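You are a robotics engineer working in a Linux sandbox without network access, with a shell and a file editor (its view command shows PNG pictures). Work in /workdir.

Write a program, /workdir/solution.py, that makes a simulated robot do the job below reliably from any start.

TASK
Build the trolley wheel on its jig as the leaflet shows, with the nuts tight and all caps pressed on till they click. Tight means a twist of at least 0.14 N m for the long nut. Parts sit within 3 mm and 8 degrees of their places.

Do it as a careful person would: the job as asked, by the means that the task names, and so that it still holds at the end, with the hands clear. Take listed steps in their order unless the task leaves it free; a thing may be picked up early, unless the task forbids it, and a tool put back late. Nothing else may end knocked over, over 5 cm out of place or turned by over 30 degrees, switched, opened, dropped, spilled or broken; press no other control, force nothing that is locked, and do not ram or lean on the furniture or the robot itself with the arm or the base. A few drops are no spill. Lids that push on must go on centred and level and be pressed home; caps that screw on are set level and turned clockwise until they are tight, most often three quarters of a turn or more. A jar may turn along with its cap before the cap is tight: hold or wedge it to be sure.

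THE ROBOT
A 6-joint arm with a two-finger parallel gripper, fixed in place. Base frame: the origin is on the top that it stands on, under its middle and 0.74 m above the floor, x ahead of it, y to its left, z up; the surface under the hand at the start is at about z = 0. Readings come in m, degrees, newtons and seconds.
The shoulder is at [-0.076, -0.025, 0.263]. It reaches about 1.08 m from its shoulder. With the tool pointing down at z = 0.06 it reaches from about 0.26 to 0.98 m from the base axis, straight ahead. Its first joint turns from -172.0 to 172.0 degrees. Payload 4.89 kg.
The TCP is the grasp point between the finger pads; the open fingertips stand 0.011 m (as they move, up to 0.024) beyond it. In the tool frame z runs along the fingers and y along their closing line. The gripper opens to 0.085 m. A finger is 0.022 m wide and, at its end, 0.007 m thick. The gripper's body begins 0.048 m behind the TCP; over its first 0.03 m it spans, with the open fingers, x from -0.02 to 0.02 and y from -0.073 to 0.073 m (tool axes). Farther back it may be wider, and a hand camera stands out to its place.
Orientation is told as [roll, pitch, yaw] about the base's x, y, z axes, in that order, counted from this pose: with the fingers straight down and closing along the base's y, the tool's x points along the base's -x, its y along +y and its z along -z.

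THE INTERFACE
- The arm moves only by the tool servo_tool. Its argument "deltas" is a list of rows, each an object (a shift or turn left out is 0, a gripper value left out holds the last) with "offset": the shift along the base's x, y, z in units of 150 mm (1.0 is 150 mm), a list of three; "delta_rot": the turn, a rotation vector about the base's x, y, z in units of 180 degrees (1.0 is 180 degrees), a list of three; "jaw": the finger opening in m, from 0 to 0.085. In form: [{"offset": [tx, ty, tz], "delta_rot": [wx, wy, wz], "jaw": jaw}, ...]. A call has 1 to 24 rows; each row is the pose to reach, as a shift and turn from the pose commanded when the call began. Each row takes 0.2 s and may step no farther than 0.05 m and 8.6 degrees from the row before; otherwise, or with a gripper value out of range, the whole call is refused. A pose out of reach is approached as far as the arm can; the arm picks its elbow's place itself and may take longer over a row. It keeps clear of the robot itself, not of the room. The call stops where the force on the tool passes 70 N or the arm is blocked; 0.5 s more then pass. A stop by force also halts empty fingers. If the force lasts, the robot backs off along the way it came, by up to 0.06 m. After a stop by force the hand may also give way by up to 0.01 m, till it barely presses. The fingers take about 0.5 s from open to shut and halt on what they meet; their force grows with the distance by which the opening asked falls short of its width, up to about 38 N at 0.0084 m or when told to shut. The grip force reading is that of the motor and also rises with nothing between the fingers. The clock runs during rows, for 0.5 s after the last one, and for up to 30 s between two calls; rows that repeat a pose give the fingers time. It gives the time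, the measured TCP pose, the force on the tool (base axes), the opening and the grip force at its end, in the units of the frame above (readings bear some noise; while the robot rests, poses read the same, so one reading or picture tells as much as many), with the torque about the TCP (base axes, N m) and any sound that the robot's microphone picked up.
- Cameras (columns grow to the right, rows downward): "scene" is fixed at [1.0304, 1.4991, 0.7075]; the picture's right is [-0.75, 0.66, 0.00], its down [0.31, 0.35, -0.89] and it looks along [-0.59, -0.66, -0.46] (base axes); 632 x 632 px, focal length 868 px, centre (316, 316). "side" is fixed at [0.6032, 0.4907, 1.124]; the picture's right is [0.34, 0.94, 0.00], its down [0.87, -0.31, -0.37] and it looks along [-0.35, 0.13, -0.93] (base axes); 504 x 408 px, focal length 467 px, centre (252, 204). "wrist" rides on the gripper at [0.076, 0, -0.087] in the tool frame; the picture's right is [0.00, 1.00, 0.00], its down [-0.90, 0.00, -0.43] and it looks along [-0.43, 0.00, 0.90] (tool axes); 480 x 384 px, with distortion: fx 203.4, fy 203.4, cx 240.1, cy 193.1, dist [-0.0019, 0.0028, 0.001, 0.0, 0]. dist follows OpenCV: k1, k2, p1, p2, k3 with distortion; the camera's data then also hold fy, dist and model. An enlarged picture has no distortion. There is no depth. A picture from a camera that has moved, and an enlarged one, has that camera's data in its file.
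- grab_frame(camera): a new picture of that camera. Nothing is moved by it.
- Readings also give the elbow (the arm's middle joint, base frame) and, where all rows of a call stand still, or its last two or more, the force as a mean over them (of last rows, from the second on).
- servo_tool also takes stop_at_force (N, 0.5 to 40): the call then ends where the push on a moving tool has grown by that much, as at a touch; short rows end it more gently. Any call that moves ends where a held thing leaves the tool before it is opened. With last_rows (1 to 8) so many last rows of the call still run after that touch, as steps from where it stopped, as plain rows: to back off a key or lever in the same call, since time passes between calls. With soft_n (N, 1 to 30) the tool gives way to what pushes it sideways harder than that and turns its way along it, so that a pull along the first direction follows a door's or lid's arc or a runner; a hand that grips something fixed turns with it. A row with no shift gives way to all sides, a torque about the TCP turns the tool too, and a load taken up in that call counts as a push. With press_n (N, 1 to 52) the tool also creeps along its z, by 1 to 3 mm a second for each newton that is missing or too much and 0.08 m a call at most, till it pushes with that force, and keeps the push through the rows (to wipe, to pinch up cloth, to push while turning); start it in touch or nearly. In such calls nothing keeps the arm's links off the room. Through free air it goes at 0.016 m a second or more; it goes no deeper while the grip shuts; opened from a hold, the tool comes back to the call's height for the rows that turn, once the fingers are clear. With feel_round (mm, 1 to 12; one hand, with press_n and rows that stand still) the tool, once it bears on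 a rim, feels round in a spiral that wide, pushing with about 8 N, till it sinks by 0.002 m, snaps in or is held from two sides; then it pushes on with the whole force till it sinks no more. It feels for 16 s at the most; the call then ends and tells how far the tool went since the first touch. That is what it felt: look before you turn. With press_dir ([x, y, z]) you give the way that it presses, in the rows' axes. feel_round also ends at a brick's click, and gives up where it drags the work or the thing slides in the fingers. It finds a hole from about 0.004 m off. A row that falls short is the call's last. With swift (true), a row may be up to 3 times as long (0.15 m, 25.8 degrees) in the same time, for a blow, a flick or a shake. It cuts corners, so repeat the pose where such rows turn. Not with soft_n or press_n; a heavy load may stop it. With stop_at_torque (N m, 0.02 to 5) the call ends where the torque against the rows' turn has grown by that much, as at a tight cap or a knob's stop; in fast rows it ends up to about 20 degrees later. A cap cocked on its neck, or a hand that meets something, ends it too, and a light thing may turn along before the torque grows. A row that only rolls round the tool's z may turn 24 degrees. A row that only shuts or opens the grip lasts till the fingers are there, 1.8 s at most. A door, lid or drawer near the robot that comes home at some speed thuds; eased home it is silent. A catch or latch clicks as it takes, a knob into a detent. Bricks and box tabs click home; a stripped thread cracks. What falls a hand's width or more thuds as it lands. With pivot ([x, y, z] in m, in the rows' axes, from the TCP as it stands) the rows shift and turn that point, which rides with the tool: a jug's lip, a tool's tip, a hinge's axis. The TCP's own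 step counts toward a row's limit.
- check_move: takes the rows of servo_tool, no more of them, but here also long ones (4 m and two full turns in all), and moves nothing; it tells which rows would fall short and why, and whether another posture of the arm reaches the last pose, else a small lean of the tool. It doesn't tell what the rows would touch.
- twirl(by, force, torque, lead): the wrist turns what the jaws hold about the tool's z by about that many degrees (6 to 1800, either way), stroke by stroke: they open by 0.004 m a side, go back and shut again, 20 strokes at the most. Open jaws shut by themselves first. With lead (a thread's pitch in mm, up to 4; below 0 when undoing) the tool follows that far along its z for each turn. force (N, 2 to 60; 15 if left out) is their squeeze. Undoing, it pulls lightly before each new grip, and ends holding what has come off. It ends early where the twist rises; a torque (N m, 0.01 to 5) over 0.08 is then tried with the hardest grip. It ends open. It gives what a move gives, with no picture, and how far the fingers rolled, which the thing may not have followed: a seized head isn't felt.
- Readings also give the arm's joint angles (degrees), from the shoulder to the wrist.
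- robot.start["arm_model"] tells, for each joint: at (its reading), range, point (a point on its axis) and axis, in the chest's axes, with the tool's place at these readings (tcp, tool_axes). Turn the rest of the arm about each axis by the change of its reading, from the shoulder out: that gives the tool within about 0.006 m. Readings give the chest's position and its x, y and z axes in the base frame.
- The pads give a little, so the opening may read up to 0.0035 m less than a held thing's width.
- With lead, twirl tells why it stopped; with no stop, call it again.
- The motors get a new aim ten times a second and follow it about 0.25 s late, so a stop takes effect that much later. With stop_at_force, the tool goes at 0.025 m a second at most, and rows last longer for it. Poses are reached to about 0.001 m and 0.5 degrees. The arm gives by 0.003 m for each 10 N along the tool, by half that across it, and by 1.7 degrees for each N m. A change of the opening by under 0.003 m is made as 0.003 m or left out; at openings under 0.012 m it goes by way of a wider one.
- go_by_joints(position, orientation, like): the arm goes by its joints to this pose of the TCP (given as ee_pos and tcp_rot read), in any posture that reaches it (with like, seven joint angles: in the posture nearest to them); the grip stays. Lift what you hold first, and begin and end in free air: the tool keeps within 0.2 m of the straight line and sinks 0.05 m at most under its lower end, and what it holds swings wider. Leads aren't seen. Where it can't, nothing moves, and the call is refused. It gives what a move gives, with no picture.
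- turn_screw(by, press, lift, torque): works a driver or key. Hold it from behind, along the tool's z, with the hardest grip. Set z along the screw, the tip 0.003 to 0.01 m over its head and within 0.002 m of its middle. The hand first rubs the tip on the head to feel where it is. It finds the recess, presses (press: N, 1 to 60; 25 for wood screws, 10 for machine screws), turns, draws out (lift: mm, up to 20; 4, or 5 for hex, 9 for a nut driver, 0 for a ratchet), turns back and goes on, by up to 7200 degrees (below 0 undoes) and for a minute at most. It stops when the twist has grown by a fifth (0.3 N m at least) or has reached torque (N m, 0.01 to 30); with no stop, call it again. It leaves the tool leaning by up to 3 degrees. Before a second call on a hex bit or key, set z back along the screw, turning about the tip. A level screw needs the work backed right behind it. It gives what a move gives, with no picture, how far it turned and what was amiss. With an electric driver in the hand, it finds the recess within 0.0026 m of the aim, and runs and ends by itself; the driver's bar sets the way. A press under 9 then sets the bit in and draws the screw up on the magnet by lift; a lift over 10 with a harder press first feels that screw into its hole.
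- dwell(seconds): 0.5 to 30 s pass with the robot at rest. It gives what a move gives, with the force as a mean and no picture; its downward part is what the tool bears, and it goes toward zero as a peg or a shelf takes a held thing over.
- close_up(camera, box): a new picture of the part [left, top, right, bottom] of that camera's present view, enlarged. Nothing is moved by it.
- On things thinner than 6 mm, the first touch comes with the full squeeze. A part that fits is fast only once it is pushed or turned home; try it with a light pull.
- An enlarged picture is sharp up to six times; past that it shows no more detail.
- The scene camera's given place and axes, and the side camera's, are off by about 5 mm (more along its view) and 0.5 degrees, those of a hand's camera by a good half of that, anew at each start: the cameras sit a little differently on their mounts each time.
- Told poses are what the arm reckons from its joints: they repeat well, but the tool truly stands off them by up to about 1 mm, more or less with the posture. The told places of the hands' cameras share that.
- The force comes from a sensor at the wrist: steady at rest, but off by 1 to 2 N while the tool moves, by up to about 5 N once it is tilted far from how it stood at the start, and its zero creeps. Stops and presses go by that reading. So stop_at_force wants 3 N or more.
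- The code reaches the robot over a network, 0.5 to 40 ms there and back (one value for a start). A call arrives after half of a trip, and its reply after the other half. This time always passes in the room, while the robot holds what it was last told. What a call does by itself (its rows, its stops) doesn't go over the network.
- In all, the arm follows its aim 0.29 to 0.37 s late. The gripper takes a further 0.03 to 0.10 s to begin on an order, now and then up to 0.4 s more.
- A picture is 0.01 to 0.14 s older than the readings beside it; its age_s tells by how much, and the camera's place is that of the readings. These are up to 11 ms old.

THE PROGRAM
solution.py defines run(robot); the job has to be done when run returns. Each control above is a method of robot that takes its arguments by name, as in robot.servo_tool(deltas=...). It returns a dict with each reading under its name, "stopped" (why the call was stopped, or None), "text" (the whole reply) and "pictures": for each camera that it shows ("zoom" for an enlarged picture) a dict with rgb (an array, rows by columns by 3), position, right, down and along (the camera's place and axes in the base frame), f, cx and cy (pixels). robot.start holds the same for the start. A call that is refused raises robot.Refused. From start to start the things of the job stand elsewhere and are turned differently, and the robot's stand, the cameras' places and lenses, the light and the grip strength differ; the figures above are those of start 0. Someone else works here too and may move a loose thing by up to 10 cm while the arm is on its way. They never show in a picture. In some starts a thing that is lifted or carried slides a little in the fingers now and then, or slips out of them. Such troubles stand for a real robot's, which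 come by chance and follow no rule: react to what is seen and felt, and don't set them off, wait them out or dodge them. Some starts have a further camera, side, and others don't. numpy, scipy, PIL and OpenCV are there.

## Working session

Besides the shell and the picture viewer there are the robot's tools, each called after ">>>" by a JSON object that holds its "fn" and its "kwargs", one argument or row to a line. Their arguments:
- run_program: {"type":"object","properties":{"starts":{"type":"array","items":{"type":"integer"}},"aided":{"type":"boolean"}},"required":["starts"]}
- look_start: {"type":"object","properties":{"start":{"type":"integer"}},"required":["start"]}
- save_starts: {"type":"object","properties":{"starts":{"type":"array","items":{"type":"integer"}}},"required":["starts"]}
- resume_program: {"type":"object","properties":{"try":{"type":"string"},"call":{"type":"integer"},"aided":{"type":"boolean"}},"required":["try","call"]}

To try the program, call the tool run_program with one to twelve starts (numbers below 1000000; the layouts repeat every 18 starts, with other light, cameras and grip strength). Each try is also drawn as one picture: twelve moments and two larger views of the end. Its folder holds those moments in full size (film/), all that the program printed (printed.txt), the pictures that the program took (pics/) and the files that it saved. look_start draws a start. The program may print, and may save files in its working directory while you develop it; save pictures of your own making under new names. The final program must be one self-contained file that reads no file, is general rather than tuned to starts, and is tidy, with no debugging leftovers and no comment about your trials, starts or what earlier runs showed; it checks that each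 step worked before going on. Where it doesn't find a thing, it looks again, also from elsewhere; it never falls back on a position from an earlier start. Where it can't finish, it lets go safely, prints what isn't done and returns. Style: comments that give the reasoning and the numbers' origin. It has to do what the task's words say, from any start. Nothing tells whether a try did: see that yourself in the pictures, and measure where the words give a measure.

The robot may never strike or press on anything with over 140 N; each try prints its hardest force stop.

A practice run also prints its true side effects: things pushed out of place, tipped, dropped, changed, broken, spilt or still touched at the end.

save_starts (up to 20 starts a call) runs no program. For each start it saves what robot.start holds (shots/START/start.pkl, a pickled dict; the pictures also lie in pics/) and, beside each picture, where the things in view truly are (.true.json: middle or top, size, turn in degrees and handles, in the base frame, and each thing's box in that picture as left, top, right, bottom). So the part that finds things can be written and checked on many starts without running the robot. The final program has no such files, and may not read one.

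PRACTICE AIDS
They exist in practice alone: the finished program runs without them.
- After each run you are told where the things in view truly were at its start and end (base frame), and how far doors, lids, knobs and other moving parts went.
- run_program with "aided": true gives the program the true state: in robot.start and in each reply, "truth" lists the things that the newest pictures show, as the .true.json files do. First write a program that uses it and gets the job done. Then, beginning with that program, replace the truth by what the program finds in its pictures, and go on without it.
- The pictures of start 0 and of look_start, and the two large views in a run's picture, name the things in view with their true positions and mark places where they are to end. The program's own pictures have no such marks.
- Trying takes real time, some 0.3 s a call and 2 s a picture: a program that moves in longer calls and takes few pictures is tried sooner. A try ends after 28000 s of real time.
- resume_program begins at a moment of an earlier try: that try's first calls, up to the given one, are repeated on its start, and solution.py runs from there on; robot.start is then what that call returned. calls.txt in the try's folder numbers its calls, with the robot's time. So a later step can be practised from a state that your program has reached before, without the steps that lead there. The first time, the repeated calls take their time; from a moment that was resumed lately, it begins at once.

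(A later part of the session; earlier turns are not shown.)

>>> {"fn": "run_program", "kwargs": {
  "starts": [63,64,65,66,67,68,69,70,71,72,73,74]
}}

```text
start 63: the program ran to its end; ended at 2505 s after 1346 calls; force stops 0; side effects: none; picture: runs/051_start63/film.png
truly, at the start (base frame, m): studded hub middle [0.101, 0.705, 0.031], turned 101.0 degrees; sealed bearing middle [0.384, 0.522, 0.004], turned -55.0 degrees; sealed bearing middle [0.238, 0.403, 0.004], turned -179.0 degrees; spacer tube middle [0.087, 0.44, 0.009], turned 31.0 degrees; rim half middle [0.111, 0.886, 0.009], turned 102.0 degrees; rim half middle [0.354, 0.877, 0.009], turned -142.0 degrees; solid tyre middle [0.138, 0.252, 0.025], turned 88.0 degrees; flat washer middle [0.367, 0.653, 0.019], turned 90.0 degrees; flat washer middle [0.319, 0.653, 0.019], turned 90.0 degrees; flat washer middle [0.271, 0.653, 0.019], turned 90.0 degrees; flat washer middle [0.223, 0.653, 0.019], turned 90.0 degrees; long nut middle [0.133, 0.611, 0.009], turned -46.0 degrees; stud cap middle [0.305, 0.48, 0.009], turned 91.0 degrees; long nut middle [0.305, 0.531, 0.009], turned -44.0 degrees; stud cap middle [0.305, 0.575, 0.009], turned -149.0 degrees; long nut middle [0.385, 0.336, 0.009], turned 18.0 degrees
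truly, at the end (base frame, m): studded hub middle [0.2, 0.5, 0.077], turned 90.0 degrees; sealed bearing middle [0.2, 0.5, 0.082], turned -74.0 degrees; sealed bearing middle [0.2, 0.5, 0.056], turned -169.0 degrees; spacer tube middle [0.2, 0.5, 0.069], turned 21.0 degrees; rim half middle [0.199, 0.5, 0.058], turned 90.0 degrees; rim half middle [0.2, 0.5, 0.076], turned 180.0 degrees; solid tyre middle [0.2, 0.501, 0.067], turned 96.0 degrees; flat washer middle [0.231, 0.468, 0.071], turned 153.0 degrees; flat washer middle [0.169, 0.531, 0.071], turned 179.0 degrees; flat washer middle [0.169, 0.47, 0.071], turned 38.0 degrees; flat washer middle [0.231, 0.531, 0.071], turned 74.0 degrees; long nut middle [0.231, 0.531, 0.085], turned -5.0 degrees; stud cap middle [0.231, 0.469, 0.107], turned 89.0 degrees; long nut middle [0.169, 0.532, 0.085], turned -7.0 degrees; stud cap middle [0.231, 0.531, 0.107], turned -178.0 degrees; long nut middle [0.168, 0.47, 0.085], turned -10.0 degrees

start 64: the program ran to its end; ended at 2654 s after 1426 calls; force stops 0; side effects: none; picture: runs/051_start64/film.png
truly, at the start (base frame, m): studded hub middle [0.092, 0.696, 0.031], turned -8.0 degrees; sealed bearing middle [0.363, 0.584, 0.004], turned -87.0 degrees; sealed bearing middle [0.072, 0.395, 0.004], turned 158.0 degrees; spacer tube middle [0.409, 0.392, 0.009], turned -164.0 degrees; rim half middle [0.08, 0.91, 0.009], turned 119.0 degrees; rim half middle [0.322, 0.946, 0.009], turned 33.0 degrees; solid tyre middle [0.286, 0.174, 0.025], turned 85.0 degrees; flat washer middle [0.367, 0.653, 0.019], turned 90.0 degrees; flat washer middle [0.319, 0.653, 0.019], turned 90.0 degrees; flat washer middle [0.271, 0.653, 0.019], turned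 90.0 degrees; flat washer middle [0.223, 0.653, 0.019], turned 90.0 degrees; long nut middle [0.134, 0.589, 0.009], turned 58.0 degrees; stud cap middle [0.281, 0.385, 0.009], turned 105.0 degrees; long nut middle [0.316, 0.538, 0.009], turned 125.0 degrees; stud cap middle [0.192, 0.405, 0.009], turned 29.0 degrees; long nut middle [0.091, 0.547, 0.009], turned 69.0 degrees
truly, at the end (base frame, m): studded hub middle [0.2, 0.5, 0.077], turned -1.0 degrees; sealed bearing middle [0.2, 0.5, 0.082], turned -46.0 degrees; sealed bearing middle [0.2, 0.5, 0.056], turned 148.0 degrees; spacer tube middle [0.2, 0.5, 0.069], turned -136.0 degrees; rim half middle [0.2, 0.499, 0.058], turned 89.0 degrees; rim half middle [0.2, 0.5, 0.076], turned -1.0 degrees; solid tyre middle [0.2, 0.5, 0.067], turned 134.0 degrees; flat washer middle [0.169, 0.531, 0.071], turned 161.0 degrees; flat washer middle [0.169, 0.469, 0.071], turned -120.0 degrees; flat washer middle [0.232, 0.531, 0.071], turned 50.0 degrees; flat washer middle [0.231, 0.468, 0.071], turned 152.0 degrees; long nut middle [0.232, 0.53, 0.085], turned -9.0 degrees; stud cap middle [0.232, 0.53, 0.107], turned 165.0 degrees; long nut middle [0.169, 0.531, 0.085], turned -16.0 degrees; stud cap middle [0.231, 0.468, 0.107], turned -7.0 degrees; long nut middle [0.231, 0.468, 0.085], turned -6.0 degrees

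start 65: the program ran to its end; ended at 2662 s after 1507 calls; force stops 0; side effects: none; picture: runs/051_start65/film.png
truly, at the start (base frame, m): 
truly, at the end (base frame, m): studded hub middle [0.2, 0.5, 0.077], turned 90.0 degrees; sealed bearing middle [0.2, 0.5, 0.082], turned -35.0 degrees; sealed bearing middle [0.2, 0.5, 0.056], turned 9.0 degrees; spacer tube middle [0.2, 0.5, 0.069], turned -15.0 degrees; rim half middle [0.2, 0.5, 0.058], turned 0.0 degrees; rim half middle [0.199, 0.5, 0.076], turned 0.0 degrees; solid tyre middle [0.199, 0.5, 0.067], turned 73.0 degrees; flat washer middle [0.231, 0.47, 0.071], turned 180.0 degrees; flat washer middle [0.169, 0.469, 0.071], turned 89.0 degrees; flat washer middle [0.231, 0.532, 0.071], turned 102.0 degrees; flat washer middle [0.169, 0.531, 0.071], turned 11.0 degrees; long nut middle [0.231, 0.469, 0.085], turned -8.0 degrees; stud cap middle [0.169, 0.531, 0.107], turned -40.0 degrees; long nut middle [0.231, 0.531, 0.085], turned -11.0 degrees; stud cap middle [0.231, 0.531, 0.107], turned 92.0 degrees; long nut middle [0.169, 0.469, 0.085], turned -8.0 degrees
Trying again: the bearing has moved.
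Trying again: the washer slipped out of the fingers.

start 66: the program ran to its end; ended at 4 s after 5 calls; force stops 0; side effects: none; picture: runs/051_start66/film.png
truly, at the start (base frame, m): 
truly, at the end (base frame, m): 
Trying again: the arm didn't get to [-0.249  0.38   0.38 ]: out of reach.
Trying again: the arm didn't get to [-0.248  0.38   0.38 ]: out of reach.
Stopped: the arm didn't get to [-0.248  0.379  0.38 ]: out of reach. Not mounted: hub, bearing, spacer, bearing, lower rim half, tyre, upper rim half, washer, washer, washer, washer, long nut, long nut, long nut, long nut, stud cap, stud cap, stud cap, stud cap, hub cap.

start 67: the program ran to its end; ended at 2788 s after 1544 calls; force stops 0; side effects: none; picture: runs/051_start67/film.png
truly, at the start (base frame, m): 
truly, at the end (base frame, m): studded hub middle [0.2, 0.5, 0.077], turned 177.0 degrees; sealed bearing middle [0.2, 0.5, 0.082], turned 103.0 degrees; sealed bearing middle [0.2, 0.5, 0.056], turned -15.0 degrees; spacer tube middle [0.2, 0.5, 0.069], turned 55.0 degrees; rim half middle [0.201, 0.5, 0.058], turned 87.0 degrees; rim half middle [0.201, 0.501, 0.076], turned -3.0 degrees; solid tyre middle [0.2, 0.501, 0.067], turned 125.0 degrees; flat washer middle [0.171, 0.533, 0.071], turned 105.0 degrees; flat washer middle [0.168, 0.471, 0.071], turned -4.0 degrees; flat washer middle [0.233, 0.53, 0.071], turned 46.0 degrees; flat washer middle [0.23, 0.468, 0.071], turned -150.0 degrees; long nut middle [0.168, 0.471, 0.085], turned -10.0 degrees; stud cap middle [0.168, 0.471, 0.107], turned -164.0 degrees; long nut middle [0.171, 0.533, 0.085], turned -11.0 degrees; stud cap middle [0.23, 0.468, 0.107], turned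 -80.0 degrees; long nut middle [0.233, 0.53, 0.085], turned -14.0 degrees
Trying again: the stud cap isn't on the wheel.

start 68: the program ran to its end; ended at 3108 s after 1708 calls; force stops 0; side effects: none; picture: runs/051_start68/film.png
truly, at the start (base frame, m): 
truly, at the end (base frame, m): studded hub middle [0.2, 0.5, 0.077], turned 90.0 degrees; sealed bearing middle [0.2, 0.5, 0.082], turned 56.0 degrees; sealed bearing middle [0.2, 0.5, 0.056], turned -91.0 degrees; spacer tube middle [0.2, 0.5, 0.069], turned 83.0 degrees; rim half middle [0.201, 0.5, 0.058], turned 90.0 degrees; rim half middle [0.2, 0.5, 0.076], turned 180.0 degrees; solid tyre middle [0.2, 0.5, 0.067], turned 122.0 degrees; flat washer middle [0.169, 0.531, 0.071], turned 95.0 degrees; flat washer middle [0.169, 0.469, 0.071], turned -3.0 degrees; flat washer middle [0.232, 0.531, 0.071], turned 49.0 degrees; flat washer middle [0.231, 0.468, 0.071], turned -118.0 degrees; long nut middle [0.169, 0.469, 0.085], turned -7.0 degrees; stud cap middle [0.232, 0.531, 0.107], turned 39.0 degrees; long nut middle [0.231, 0.468, 0.085], turned -126.0 degrees; stud cap middle [0.169, 0.469, 0.107], turned -127.0 degrees; long nut middle [0.169, 0.531, 0.085], turned -10.0 degrees
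Trying again: the long nut has moved.
Trying again: the lower rim half slipped out of the fingers.
Trying again: the stud cap isn't where it was.
Trying again: the spacer isn't where it was.
Trying again: no long nut is to be seen.

start 69: the program ran to its end; ended at 2527 s after 1377 calls; force stops 0; side effects: none; picture: runs/051_start69/film.png
truly, at the start (base frame, m): 
truly, at the end (base frame, m): studded hub middle [0.15, 0.5, 0.077], turned 90.0 degrees; sealed bearing middle [0.15, 0.5, 0.082], turned 61.0 degrees; sealed bearing middle [0.15, 0.5, 0.056], turned -70.0 degrees; spacer tube middle [0.15, 0.5, 0.069], turned 39.0 degrees; rim half middle [0.149, 0.5, 0.058], turned 90.0 degrees; rim half middle [0.15, 0.501, 0.076], turned -1.0 degrees; solid tyre middle [0.149, 0.501, 0.067], turned 141.0 degrees; flat washer middle [0.119, 0.532, 0.071], turned 129.0 degrees; flat washer middle [0.118, 0.469, 0.071], turned -141.0 degrees; flat washer middle [0.181, 0.531, 0.071], turned 50.0 degrees; flat washer middle [0.18, 0.469, 0.071], turned 95.0 degrees; long nut middle [0.181, 0.469, 0.085], turned -1.0 degrees; stud cap middle [0.181, 0.469, 0.107], turned -137.0 degrees; long nut middle [0.119, 0.531, 0.085], turned -12.0 degrees; stud cap middle [0.119, 0.469, 0.107], turned -119.0 degrees; long nut middle [0.181, 0.531, 0.085], turned -7.0 degrees

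start 70: the program ran to its end; ended at 2854 s after 1634 calls; force stops 0; side effects: none; picture: runs/051_start70/film.png
truly, at the start (base frame, m): 
truly, at the end (base frame, m): studded hub middle [0.15, 0.5, 0.077], turned 89.0 degrees; sealed bearing middle [0.15, 0.5, 0.082], turned 26.0 degrees; sealed bearing middle [0.15, 0.5, 0.056], turned 32.0 degrees; spacer tube middle [0.15, 0.5, 0.069], turned 1.0 degrees; rim half middle [0.15, 0.5, 0.058], turned 90.0 degrees; rim half middle [0.15, 0.5, 0.076], turned 0.0 degrees; solid tyre middle [0.15, 0.501, 0.067], turned 91.0 degrees; flat washer middle [0.119, 0.532, 0.071], turned 38.0 degrees; flat washer middle [0.118, 0.469, 0.071], turned 112.0 degrees; flat washer middle [0.182, 0.531, 0.071], turned 48.0 degrees; flat washer middle [0.181, 0.468, 0.071], turned 26.0 degrees; long nut middle [0.118, 0.469, 0.085], turned -14.0 degrees; stud cap middle [0.118, 0.469, 0.107], turned 107.0 degrees; long nut middle [0.119, 0.531, 0.085], turned -1.0 degrees; stud cap middle [0.181, 0.53, 0.107], turned -137.0 degrees; long nut middle [0.18, 0.468, 0.085], turned -115.0 degrees
Trying again: the hub slipped out of the fingers.
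Trying again: no bearing is to be seen.
Trying again: the long nut slipped out of the fingers.

start 71: the program ran to its end; ended at 2677 s after 1414 calls; force stops 0; side effects: none; picture: runs/051_start71/film.png
truly, at the start (base frame, m): 
truly, at the end (base frame, m): studded hub middle [0.2, 0.5, 0.077], turned -1.0 degrees; sealed bearing middle [0.2, 0.5, 0.056], turned -51.0 degrees; sealed bearing middle [0.2, 0.5, 0.082], turned 25.0 degrees; spacer tube middle [0.2, 0.5, 0.069], turned -24.0 degrees; rim half middle [0.2, 0.5, 0.058], turned 89.0 degrees; rim half middle [0.2, 0.5, 0.076], turned -91.0 degrees; solid tyre middle [0.199, 0.5, 0.067], turned 124.0 degrees; flat washer middle [0.169, 0.532, 0.071], turned 38.0 degrees; flat washer middle [0.168, 0.47, 0.071], turned -52.0 degrees; flat washer middle [0.231, 0.531, 0.071], turned -142.0 degrees; flat washer middle [0.23, 0.469, 0.071], turned -177.0 degrees; long nut middle [0.231, 0.531, 0.085], turned -8.0 degrees; stud cap middle [0.23, 0.469, 0.107], turned -120.0 degrees; long nut middle [0.168, 0.47, 0.085], turned -6.0 degrees; stud cap middle [0.231, 0.531, 0.107], turned 158.0 degrees; long nut middle [0.169, 0.532, 0.085], turned -7.0 degrees
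Trying again: the washer has moved.

start 72: the program ran to its end; ended at 2511 s after 1467 calls; force stops 0; side effects: none; picture: runs/051_start72/film.png
truly, at the start (base frame, m): 
truly, at the end (base frame, m): studded hub middle [0.2, 0.5, 0.077], turned -92.0 degrees; sealed bearing middle [0.2, 0.5, 0.082], turned -95.0 degrees; sealed bearing middle [0.2, 0.5, 0.056], turned 52.0 degrees; spacer tube middle [0.2, 0.5, 0.069], turned 15.0 degrees; rim half middle [0.181, 0.521, 0.078], turned 97.0 degrees; rim half middle [0.344, 0.919, 0.009], turned 104.0 degrees; solid tyre middle [0.248, 0.187, 0.025], turned 101.0 degrees; flat washer middle [0.367, 0.653, 0.019], turned 90.0 degrees; flat washer middle [0.319, 0.653, 0.019], turned 90.0 degrees; flat washer middle [0.271, 0.653, 0.019], turned 90.0 degrees; flat washer middle [0.223, 0.653, 0.019], turned 90.0 degrees; long nut middle [0.139, 0.781, 0.009], turned -123.0 degrees; stud cap middle [0.418, 0.792, 0.009], turned 64.0 degrees; long nut middle [0.049, 0.79, 0.009], turned 130.0 degrees; stud cap middle [0.325, 0.715, 0.017], turned -123.0 degrees; long nut middle [0.366, 0.762, 0.017], turned 103.0 degrees
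Trying again: the hub slipped out of the fingers.
Trying again: the lower rim half slipped out of the fingers.
Trying again: the lower rim half slipped out of the fingers.
Trying again: the lower rim half couldn't be taken.
Trying again: the lower rim half couldn't be taken.
Trying again: the lower rim half couldn't be taken.
Trying again: the lower rim half couldn't be taken.
Trying again: no lower rim half is to be seen.
Trying again: the lower rim half couldn't be taken.
Trying again: the lower rim half couldn't be taken.
Trying again: the lower rim half couldn't be taken.
Trying again: the lower rim half couldn't be taken.
Trying again: the lower rim half couldn't be taken.
Stopped: the lower rim half couldn't be mounted. Not mounted: lower rim half, tyre, upper rim half, washer, washer, washer, washer, long nut, long nut, long nut, long nut, stud cap, stud cap, stud cap, stud cap, hub cap.

start 73: the program ran to its end; ended at 2657 s after 1496 calls; force stops 0; side effects: none; picture: runs/051_start73/film.png
truly, at the start (base frame, m): 
truly, at the end (base frame, m): studded hub middle [0.2, 0.5, 0.077], turned -179.0 degrees; sealed bearing middle [0.2, 0.5, 0.056], turned 17.0 degrees; sealed bearing middle [0.2, 0.5, 0.082], turned -122.0 degrees; spacer tube middle [0.2, 0.5, 0.069], turned 177.0 degrees; rim half middle [0.2, 0.499, 0.058], turned 92.0 degrees; rim half middle [0.201, 0.5, 0.076], turned 1.0 degrees; solid tyre middle [0.2, 0.5, 0.067], turned 115.0 degrees; flat washer middle [0.168, 0.53, 0.071], turned 0.0 degrees; flat washer middle [0.17, 0.469, 0.071], turned 91.0 degrees; flat washer middle [0.231, 0.532, 0.071], turned 108.0 degrees; flat washer middle [0.233, 0.47, 0.071], turned 96.0 degrees; long nut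 middle [0.168, 0.53, 0.085], turned -11.0 degrees; stud cap middle [0.232, 0.469, 0.107], turned -37.0 degrees; long nut middle [0.17, 0.468, 0.085], turned -6.0 degrees; stud cap middle [0.231, 0.532, 0.107], turned -36.0 degrees; long nut middle [0.231, 0.532, 0.085], turned -10.0 degrees
Trying again: the long nut has moved.

start 74: the program ran to its end; ended at 2707 s after 1456 calls; force stops 0; side effects: none; picture: runs/051_start74/film.png
truly, at the start (base frame, m): 
truly, at the end (base frame, m): studded hub middle [0.5, -0.1, 0.077], turned 89.0 degrees; sealed bearing middle [0.5, -0.1, 0.056], turned 92.0 degrees; sealed bearing middle [0.5, -0.1, 0.082], turned -25.0 degrees; spacer tube middle [0.5, -0.1, 0.069], turned 122.0 degrees; rim half middle [0.5, -0.1, 0.058], turned -1.0 degrees; rim half middle [0.5, -0.1, 0.076], turned -1.0 degrees; solid tyre middle [0.5, -0.1, 0.067], turned 6.0 degrees; flat washer middle [0.469, -0.069, 0.071], turned -142.0 degrees; flat washer middle [0.468, -0.131, 0.071], turned 88.0 degrees; flat washer middle [0.532, -0.069, 0.071], turned 48.0 degrees; flat washer middle [0.531, -0.132, 0.071], turned -63.0 degrees; long nut middle [0.469, -0.069, 0.085], turned -99.0 degrees; stud cap middle [0.468, -0.131, 0.107], turned -121.0 degrees; long nut middle [0.468, -0.131, 0.085], turned -105.0 degrees; stud cap middle [0.531, -0.132, 0.107], turned -174.0 degrees; long nut middle [0.531, -0.069, 0.085], turned -95.0 degrees
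Trying again: the spacer has moved.
```

```bash
cd /workdir; cp solution.py final_051.py; ls runs/051_start66 runs/051_start72 | head -30; cut -c1-420 runs/051_start66/calls.txt; ls runs/051_start72/pics | wc -l; ls runs/051_start72/pics | tail -4; grep -n "left the tool" runs/051_start72/calls.txt | cut -c1-330
```

```text
runs/051_start66:
calls.txt
film
film.png
pics
printed.txt
solution.py

runs/051_start72:
calls.txt
film
film.png
pics
printed.txt
solution.py
1 0.0 s grab_frame
2 0.9 s servo_tool
3 1.8 s servo_tool
4 2.7 s servo_tool
5 3.5 s servo_tool
1296
994_zoom.json
994_zoom.png
997_zoom.json
997_zoom.png
```

View /workdir/runs/051_start72/film.png

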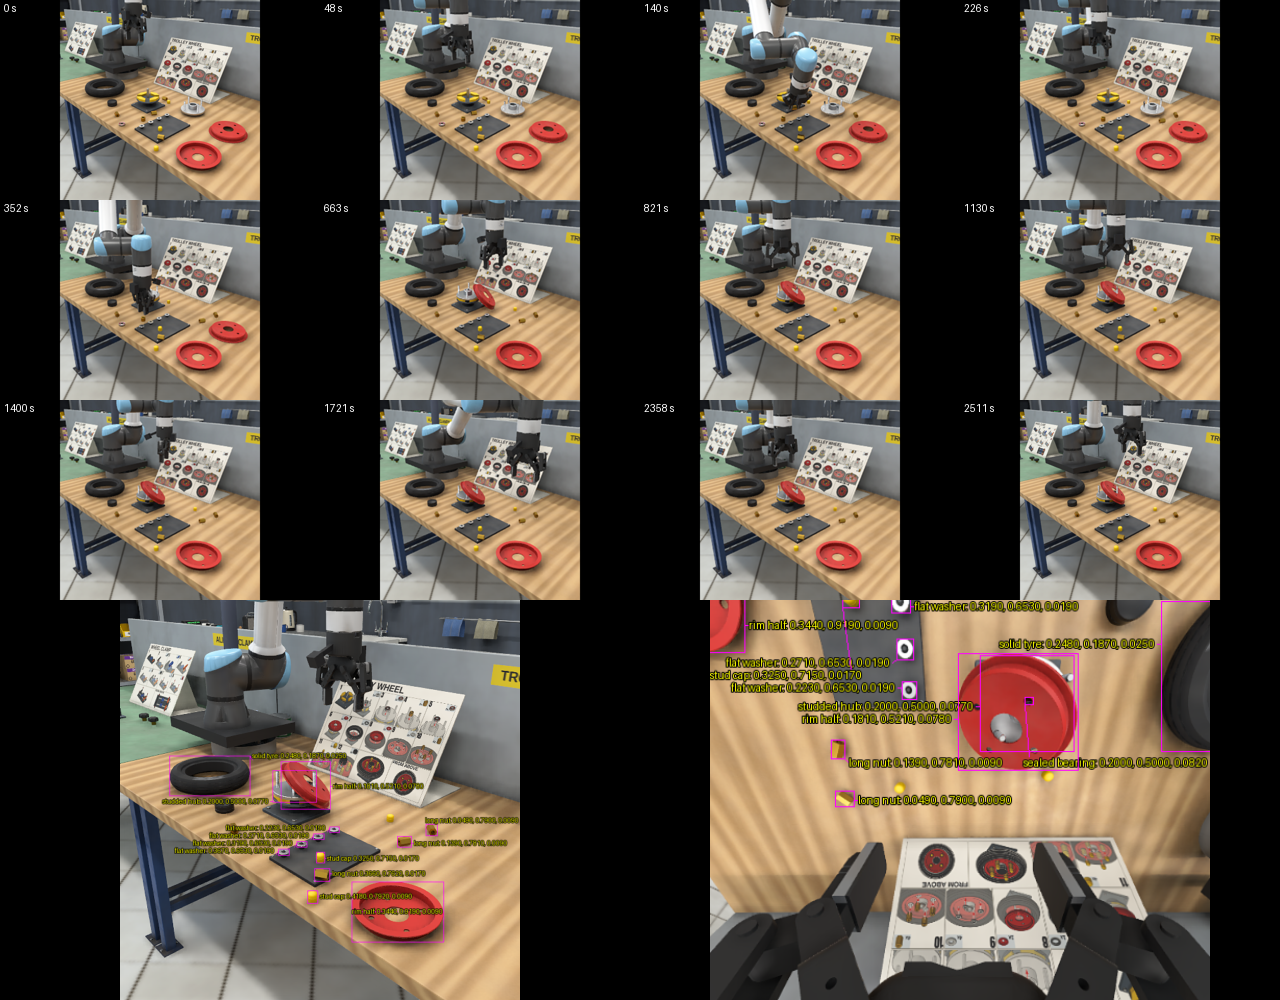

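```bash
cd /workdir/runs/051_start72 && awk '$2>600 && $2<900 && /close_up/{printf "%s(%d) ",$1,$2}' calls.txt; cat pics/$(ls pics | grep zoom.json | head -1) | head -c 500
```

```text
477(604) 478(604) 480(609) 481(609) 484(615) 488(621) 491(632) 494(638) 497(643) 502(649) 505(654) 512(663) 515(667) 518(675) 528(692) 535(700) 538(706) 540(711) 541(711) 542(712) 543(712) 544(713) 545(713) 546(713) 547(713) 548(715) 549(716) 550(717) 551(718) 552(719) 554(725) 555(725) 556(726) 557(727) 558(729) 559(730) 562(738) 563(738) 564(738) 565(739) 568(749) 569(749) 571(754) 572(754) 574(759) 575(759) 578(765) 581(770) 584(781) 587(786) 590(797) 593(803) 597(817) 600(821) 603(832) 606(837) 609(848) 613(854) 615(866) 616(866) 618(870) 619(870) 622(879) 623(879) 625(884) 626(884) 628(889) 629(889) 633(898) {"position": [0.1359, 0.491, 0.4675], "right": [-0.2461, 0.9693, -0.0017], "down": [0.8765, 0.2232, 0.4265], "along": [0.4138, 0.1034, -0.9045], "f": 419.5, "cx": 240.1, "cy": 313.4, "age_s": 0.029}
```

>>> {"fn": "save_starts", "kwargs": {
  "starts": [66,12,30,48,84,102,120,138,156,174]
}}

```text
shots/66: start.pkl, 
shots/12: start.pkl, 
shots/30: start.pkl, 
shots/48: start.pkl, 
shots/84: start.pkl, 
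shots/102: start.pkl, 
shots/120: start.pkl, 
shots/138: start.pkl, 
shots/156: start.pkl, 
shots/174: start.pkl, 
```

```bash
cd /workdir && ls && wc -l src/*.py && cat src/45_jig.py
```

```text
__pycache__
dev
final_051.py
old
pics
runs
shots
solution.py
src
src_049
start0
tmp
   109 src/10_head.py
   195 src/20_shapes.py
   187 src/30_view.py
   182 src/40_arm.py
   110 src/45_jig.py
   484 src/50_bench.py
   365 src/60_hands.py
   332 src/70_job.py
  1964 total
# ---------------------------------------------------------------- the jig, and the camera's true seat

def tints(rgb):
    """Brightness, and green against red and blue against green, all as logarithms."""
    red, green, blue = np.moveaxis(np.log(rgb.astype(np.float32) + 12), -1, 0)
    return np.stack([(red + green + blue) / 3, green - red, blue - green], -1)


def ramp(value, zero, one):
    return np.clip((value - zero) / (one - zero), 0, 1).astype(np.float32)


def level_grid(frame, xs, ys, z):
    return apply(frame, np.stack([*np.meshgrid(xs, ys), np.full((len(ys), len(xs)), z)], -1))


def peaks(score, least, apart_by):
    """The flat indices of a map's summits, the highest first."""
    tops = np.flatnonzero((score >= cv2.dilate(score, np.ones((apart_by, apart_by), np.uint8))) & (score > least))
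    return tops[np.argsort(-score.flat[tops])]


def spot_jig(view):
    """Where a picture shows the jig's ring of yellow blocks, if it does."""
    cell = 3 * MM
    line = np.arange(-0.9, 0.9, cell)
    grid = level_grid(np.eye(4), line, line, 0.05)
    _, green, blue = np.moveaxis(tints(view.rgb), -1, 0)
    yellow = view.sample(ramp(blue, -0.55, -0.85) * (green > -0.5), grid)
    radius = np.hypot(*np.mgrid[-30:31, -30:31]) * cell / MM
    ring, rest = (radius > 32) & (radius < 54), (radius < 20) | ((radius > 70) & (radius < 90))
    score = cv2.filter2D(yellow, -1, ring / ring.sum() - rest / rest.sum())
    score[np.abs(np.hypot(grid[..., 0], grid[..., 1]) - 0.55) > 0.3] = 0  # where the arm can work
    # The blocks fill 0.6 of the ring; signs and small parts reach half of that.
    return [shift(*grid.reshape(-1, 3)[k, :2]) for k in peaks(score, 0.35, 31)[:2]]


def find_jig(arm):
    """Spot the jig from any camera, then confirm it from straight above."""
    high = 0.38  # clears the leaflet, the tallest thing on the bench

    def views():
        yield from (arm.frame(camera) for camera in ("scene", "side") if camera in arm.robot.start["pictures"])
        for roll in (0, 90, 160, -90):
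            place = [*arm.aim[:2, 3], high]
            arm.go([tool_pose(place, arm.plane_yaw(np.array(place)) + roll)])
            yield arm.look(apply(arm.pose, [0, 0, high]), 1)

    arm.go([shift(z=max(high - arm.pose[2, 3], 0)) @ arm.aim], jaw=arm.OPEN)
    for view in views():
        for rough in spot_jig(view):
            place = rough[:3, 3]
            yaw = arm.plane_yaw(place) - 45
            arm.go([tool_pose(place + Z * high, yaw)])
            for better in spot_jig(arm.look(place, 0.2))[:1]:
                arm.go([tool_pose(better[:3, 3] + Z * 0.26, yaw)])
                close = arm.look(better[:3, 3] + Z * 0.05, 0.09)
                pose, match = best_fit(close, JIG, [better @ spin(angle) for angle in range(0, 90, 5)], 0.02,
                                       ways(np.eye(3) * 0.01, [Z * 0.1]))
                if match > 0.5:
                    return shift(z=-pose[2, 3]) @ pose
                arm.go([tool_pose(better[:3, 3] + Z * high, yaw)])
    raise Trouble("the jig wasn't found")


def calibrate(arm, jig):
    """Look at the jig from eight poses and solve for the camera's seat together with the jig's place.

    The told seat is some millimetres off, and the fits leave about one. Gives the jig's pose.
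    """
    views, seen, foot = [], [], jig[:3, 3]
    for roll, height, ahead in ((-45, 0.24, 0.06), (-45, 0.15, 0), (-135, 0.15, 0.05), (-135, 0.24, 0),
                                (135, 0.24, 0), (135, 0.15, 0.05), (45, 0.15, 0), (45, 0.24, 0.06)):
        yaw = arm.plane_yaw(foot) + roll
        arm.go([tool_pose(foot + apply(spin(yaw), [ahead, 0, height]), yaw)])
        view = arm.look(foot + Z * 0.06, 0.068)
        pose, match = best_fit(view, JIG, [jig], 0.016, ways(np.eye(3) * 0.01, [Z * 0.03]))
        if match > 0.5:
            views.append(view)
            seen.append(pose)
    if len(views) < 6:
        raise Trouble("the jig didn't show well enough to calibrate the hand camera")

    def place(unknowns):
        for view in views:
            view.remount(unknowns[:6])
        return nudged(jig, np.r_[unknowns[6:8], 0, 0, 0, unknowns[8]])

    def misses(unknowns, marks):
        pose = place(unknowns)
        return np.concatenate([((view.project(apply(pose, points)) - pixels) * normals).sum(1)
                               * sure * view.pixel_size(foot) / MM
                               for view, (points, pixels, normals, sure) in zip(views, marks)])

    unknowns = np.zeros(9)
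    for _ in range(3):
        marks = []
        for view, pose in zip(views, seen):
            points, pixels, normals = view.visible_edges(JIG, pose)
            gap, sure = view.nearest_edges(pixels, normals, 2)
            marks.append((points, pixels + gap[:, None] * normals, normals, sure))
        unknowns = least_squares(misses, unknowns, args=(marks,), loss="soft_l1", f_scale=0.15, x_scale=1e-3).x
        solved = place(unknowns)
        seen = [refine(view, JIG, solved, ways([X * 0.01, Y * 0.01], [Z * 0.03]))[0] for view in views]
    if max(apart(pose, solved) for pose in seen) > 0.0015:
        raise Trouble("the views of the jig don't agree")
    arm.mount = unknowns[:6]
    return solved
```

```bash
cd /workdir && cat src/10_head.py src/40_arm.py
```

```text
"""Build the trolley wheel on its jig.

The leaflet's order is: hub, bearing, spacer, bearing, lower rim half, tyre, upper rim half, four
washers, four long nuts, four stud caps and the hub cap.

The cameras give no depth, and the parts have about a millimetre of play. So every part has a model
of its edges, which is fitted to close-ups from the hand camera, and that camera is first calibrated
on the jig. Colours only tell where to look. The same models keep the hand clear of all it isn't
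meant to touch.

For each step the part is measured on the bench, again just before the fingers shut, in the fingers
and on the wheel. It is threaded on by feel. Bearings are checked by touch, nuts by their twist and
caps by their click. Whatever goes wrong raises a Trouble: the hand then frees itself, looks over
the wheel and the bench, and goes on from what it finds there.

Lengths are in metres and angles in degrees, except where a table says mm; rotation vectors are in
radians. Heights count from the bench, which is at z = 0.
"""
import heapq
from collections import namedtuple
from contextlib import suppress
from functools import cached_property, lru_cache
from itertools import product

import cv2
import numpy as np
from scipy.ndimage import binary_erosion
from scipy.optimize import least_squares
from scipy.spatial import cKDTree
from scipy.spatial.transform import Rotation

MM = 1e-3
DEG = np.pi / 180
X, Y, Z = np.eye(3)


# ---------------------------------------------------------------- poses (4 x 4 matrices)

def shift(x=0.0, y=0.0, z=0.0):
    pose = np.eye(4)
    pose[:3, 3] = x, y, z
    return pose


def turn(rotvec):
    pose = np.eye(4)
    pose[:3, :3] = Rotation.from_rotvec(rotvec).as_matrix()
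    return pose


def spin(degrees):
    return turn(Z * degrees * DEG)


def apply(pose, points):
    return np.asarray(points) @ pose[:3, :3].T + pose[:3, 3]


def inverse(pose):
    return np.linalg.inv(pose)


def rotvec_of(pose):
    return Rotation.from_matrix(pose[:3, :3]).as_rotvec()


def nudged(pose, step):
    """The pose shifted by step[:3] and turned about its own origin by step[3:], in base axes."""
    return shift(*(pose[:3, 3] + step[:3])) @ turn(step[3:]) @ shift(*-pose[:3, 3]) @ pose


def step_between(start, end):
    return np.r_[end[:3, 3] - start[:3, 3], rotvec_of(end @ inverse(start))]


def wrap(angle, period=360.0):
    return (angle + period / 2) % period - period / 2


def heading(vector):
    """The direction of a vector as seen from above."""
    return np.arctan2(vector[1], vector[0]) / DEG


def yaw_of(pose):
    return heading(pose[:3, 1]) - 90


def tilt_of(pose):
    return np.arccos(np.clip(pose[2, 2], -1, 1)) / DEG


def apart(a, b):
    """Level distance between two poses."""
    return np.linalg.norm(a[:2, 3] - b[:2, 3])


def raised(pose, height):
    return shift(z=height) @ pose


TOOL_DOWN = np.diag([-1.0, 1.0, -1.0, 1.0])


def tool_pose(point, yaw, lean=0.0):
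    """The fingers point down and, with a lean above 0, ahead: away from the camera's side."""
    return shift(*point) @ spin(yaw) @ turn(-Y * lean * DEG) @ TOOL_DOWN


# ---------------------------------------------------------------- the arm

class Trouble(Exception):
    """A step didn't work."""


# The full force comes 8.4 mm under a thing's width. Asking for no less keeps the fingers from
# snapping shut, and shoving the work aside, if they slip.
FULL_BITE = 0.0095


class Arm:
    """Straight moves, the grip and the hand camera, in terms of poses."""
    OPEN = 0.085
    STIFFNESS = 2500  # N/m along the fingers, as measured by pressing on the hub

    def __init__(self, robot):
        self.robot = robot
        self.axis = np.array(robot.start["arm_model"]["point"][0][:2]) + robot.start["chest position"][:2]
        self.mount = np.zeros(6)  # how the camera truly sits, against its told place
        self.held = None  # the part in the fingers, with its pose in the tool frame
        self.heard = ""
        self._read(robot.start)
        self.aim = self.pose  # the pose that the robot was last told to hold
        self.lens = self.frame("wrist")
        self.camera = inverse(self.pose) @ self.lens.told

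    def _read(self, reply):
        attitude = turn(Rotation.from_euler("xyz", reply["tcp_rot"], degrees=True).as_rotvec())
        self.pose = shift(*reply["ee_pos"]) @ attitude @ TOOL_DOWN
        self.opening = reply["grip_width"]
        self.force = np.array(reply.get("mean force", reply["wrist_force"]), float)
        self.twist = reply["moment"][2]
        self.heard += str(reply.get("heard", ""))
        return reply

    def call(self, control, **arguments):
        try:
            return self._read(getattr(self.robot, control)(**arguments))
        except self.robot.Refused as refusal:
            raise Trouble(f"the robot refused {control}: {refusal}") from refusal

    @property
    def tips(self):
        """The point midway between the fingertips."""
        return apply(self.pose, [0, 0, fingertip_reach(self.opening)])

    def plane_yaw(self, point):
        """The first joint's angle with the tool upright over this point: by the arm's model the
        wrist stands 0.1335 m to the side of the arm's plane."""
        arm = point[:2] - self.axis
        return heading(arm) - np.arcsin(min(1, 0.1335 / np.linalg.norm(arm))) / DEG

    def wrist_roll(self, pose):
        """The tool's yaw against the arm's plane; the last joint allows 170 degrees each way."""
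        return wrap(yaw_of(pose) - self.plane_yaw(pose[:3, 3]))

    def between(self, start, end, shares):
        """Poses on the straight way from start to end, rolling the way round that the wrist can."""
        roll = self.wrist_roll(end) - self.wrist_roll(start)
        roll += wrap(self.plane_yaw(end[:3, 3]) - self.plane_yaw(start[:3, 3]))
        rest = np.r_[end[:3, 3] - start[:3, 3], rotvec_of(spin(-roll) @ end @ inverse(start))]
        return [nudged(nudged(start, rest * share), np.r_[0, 0, 0, Z * roll * DEG * share]) for share in shares]

    def path(self, corners, stride):
        """Rows from the aim through the corners; a row may step 0.05 m and 8.6 degrees at most."""
        poses = []
        for start, end in zip([self.aim, *corners], corners):
            first, second = self.between(start, end, [0, 0.01])
            step = np.abs(step_between(first, second)) * 100
            count = int(max(np.linalg.norm(step[:3]) / stride, np.linalg.norm(step[3:]) / (7.5 * DEG))) + 1
            poses += self.between(start, end, np.arange(1, count + 1) / count)
        return poses

    def rows(self, poses, jaw=None):
        grip = {} if jaw is None else {"jaw": float(np.clip(jaw, 0, self.OPEN))}
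        rows, last = [], np.zeros(3)
        for pose in poses:
            offset, rotvec = np.split(step_between(self.aim, pose), 2)
            if np.linalg.norm(rotvec - last) > np.pi:  # past half a turn, go on the same way round
                rotvec *= 1 - 2 * np.pi / np.linalg.norm(rotvec)
            rows.append({"offset": (offset / 0.15).tolist(), "delta_rot": (rotvec / np.pi).tolist(), **grip})
            last = rotvec
        return rows

    def reaches(self, corners):
        """Whether the arm could follow the straight ways through these poses."""
        poses = [pose for start, end in zip([self.aim, *corners], corners)
                 for pose in self.between(start, end, [0.34, 0.67, 1])]
        try:
            return "would fall short" not in self.robot.check_move(deltas=self.rows(poses))
        except self.robot.Refused:
            return False

    def error(self, target):
        return np.linalg.norm(target[:3, 3] - self.pose[:3, 3])

    def move(self, corners, jaw=None, stride=0.04, **options):
        """Run through the poses. Gives why the robot stopped early, or None."""
        poses = self.path(corners, stride)
        while poses:
            piece, poses = poses[:24], poses[24:]
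            stopped = self.call("servo_tool", deltas=self.rows(piece, jaw), **options)["stopped"]
            if not stopped and self.error(piece[-1]) < 0.008:
                self.aim = piece[-1]
                continue
            self.aim = self.pose
            if "left the tool" not in (stopped or ""):
                return stopped or "out of reach"
            if self.held:
                raise Trouble(f"the {self.held.shape.name} slipped out of the fingers")
            # Empty fingers that come off something they pressed on are taken for a loss, too.
            reached = int(np.argmin([self.error(pose) for pose in piece]))
            poses = self.path(piece[reached:] + poses, stride)
        return None

    def go(self, corners, jaw=None, stride=0.04, exact=False):
        """A move through free air that has to arrive; an exact one is trimmed to 0.35 mm."""
        target = corners[-1]
        for _ in range(5):
            stopped = self.move(corners, jaw, stride)
            if stopped and (stopped != "out of reach" or self.error(target) > 0.015):
                raise Trouble(f"the arm didn't get to {np.round(target[:3, 3], 3)}: {stopped}")
            # Part of what is left over is lasting sag, so the aim is drawn toward the reading.
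            self.aim = nudged(self.aim, 0.6 * step_between(self.aim, self.pose))
            if self.error(target) < (0.00035 if exact else 0.002):
                return
            # The joints stick for steps under about 1 mm: step aside and come back instead.
            aside = shift(*apply(spin(self.plane_yaw(target[:3, 3])), [-0.002, 0.002, 0.002])) @ target
            corners = [aside, aside, target]

    def feel(self, target, stride=0.005):
        """Move until a light touch (the moving sensor is off by 2 N). Gives how far short that came."""
        return self.error(target) if self.move([target], stride=stride, stop_at_force=4) else 0.0

    def feel_round(self):
        """Bearing on a rim, feel round for the way in, and sink as far as a light push goes."""
        self.call("servo_tool", deltas=self.rows([self.aim] * 2), press_n=8, press_dir=[0, 0, -1], feel_round=3)
        self.aim = self.pose

    def push(self, lowest, most):
        """Press straight down, 15 N more at a step, until the fingertips are down to the lowest
        level, something snaps or the force is at its most. Gives the level that they got to."""
        zero, start, self.heard = self.force, self.aim, ""
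        for _ in range(20):
            *aside, force = self.force - zero
            if self.tips[2] < lowest or force > most - 8 or "snap" in self.heard:
                break
            # The loaded arm strains sideways, too; it is given way there, 0.15 mm per N and 1.5 mm in all.
            given = (self.aim - start)[:2, 3]
            give = np.clip(given + np.multiply(aside, 0.15 * MM), -1.5 * MM, 1.5 * MM) - given
            deeper = shift(*give, -min(15, most - force) / self.STIFFNESS) @ self.aim
            stopped = self.call("servo_tool", deltas=self.rows([deeper] * 3))["stopped"]
            self.aim = self.pose if stopped else deeper
            if stopped and (self.held or "left the tool" not in stopped):
                break
        return self.tips[2]

    def grip(self, opening):
        self.call("servo_tool", deltas=self.rows([self.aim], opening))
        return self.opening

    def squeeze(self, width, bite=FULL_BITE):
        return self.grip(width - bite)

    def frame(self, camera):
        picture = self.robot.grab_frame(camera=camera)["pictures"][camera]
        return View(picture, self.pose, self.opening, self.mount * (camera == "wrist"))

    def look(self, point, radius):
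        """A close-up from the hand that holds a ball of this radius about the point."""
        lens, (height, width) = self.lens, self.lens.rgb.shape[:2]
        local = apply(inverse(self.pose @ self.camera @ nudged(np.eye(4), self.mount)), point)
        depth = max(local[2], 0.01)
        # Past six times, an enlarged picture shows no more detail.
        half = np.clip(lens.f * radius * np.linalg.norm(local) / depth ** 2, height / 12, height / 2)
        half = np.array([half * width / height, half])
        middle = np.clip(lens.centre + lens.f * local[:2] / depth, half, [width, height] - half)
        reply = self.robot.close_up(camera="wrist", box=np.r_[middle - half, middle + half].tolist())
        return View(reply["pictures"]["zoom"], self.pose, self.opening, self.mount)
```

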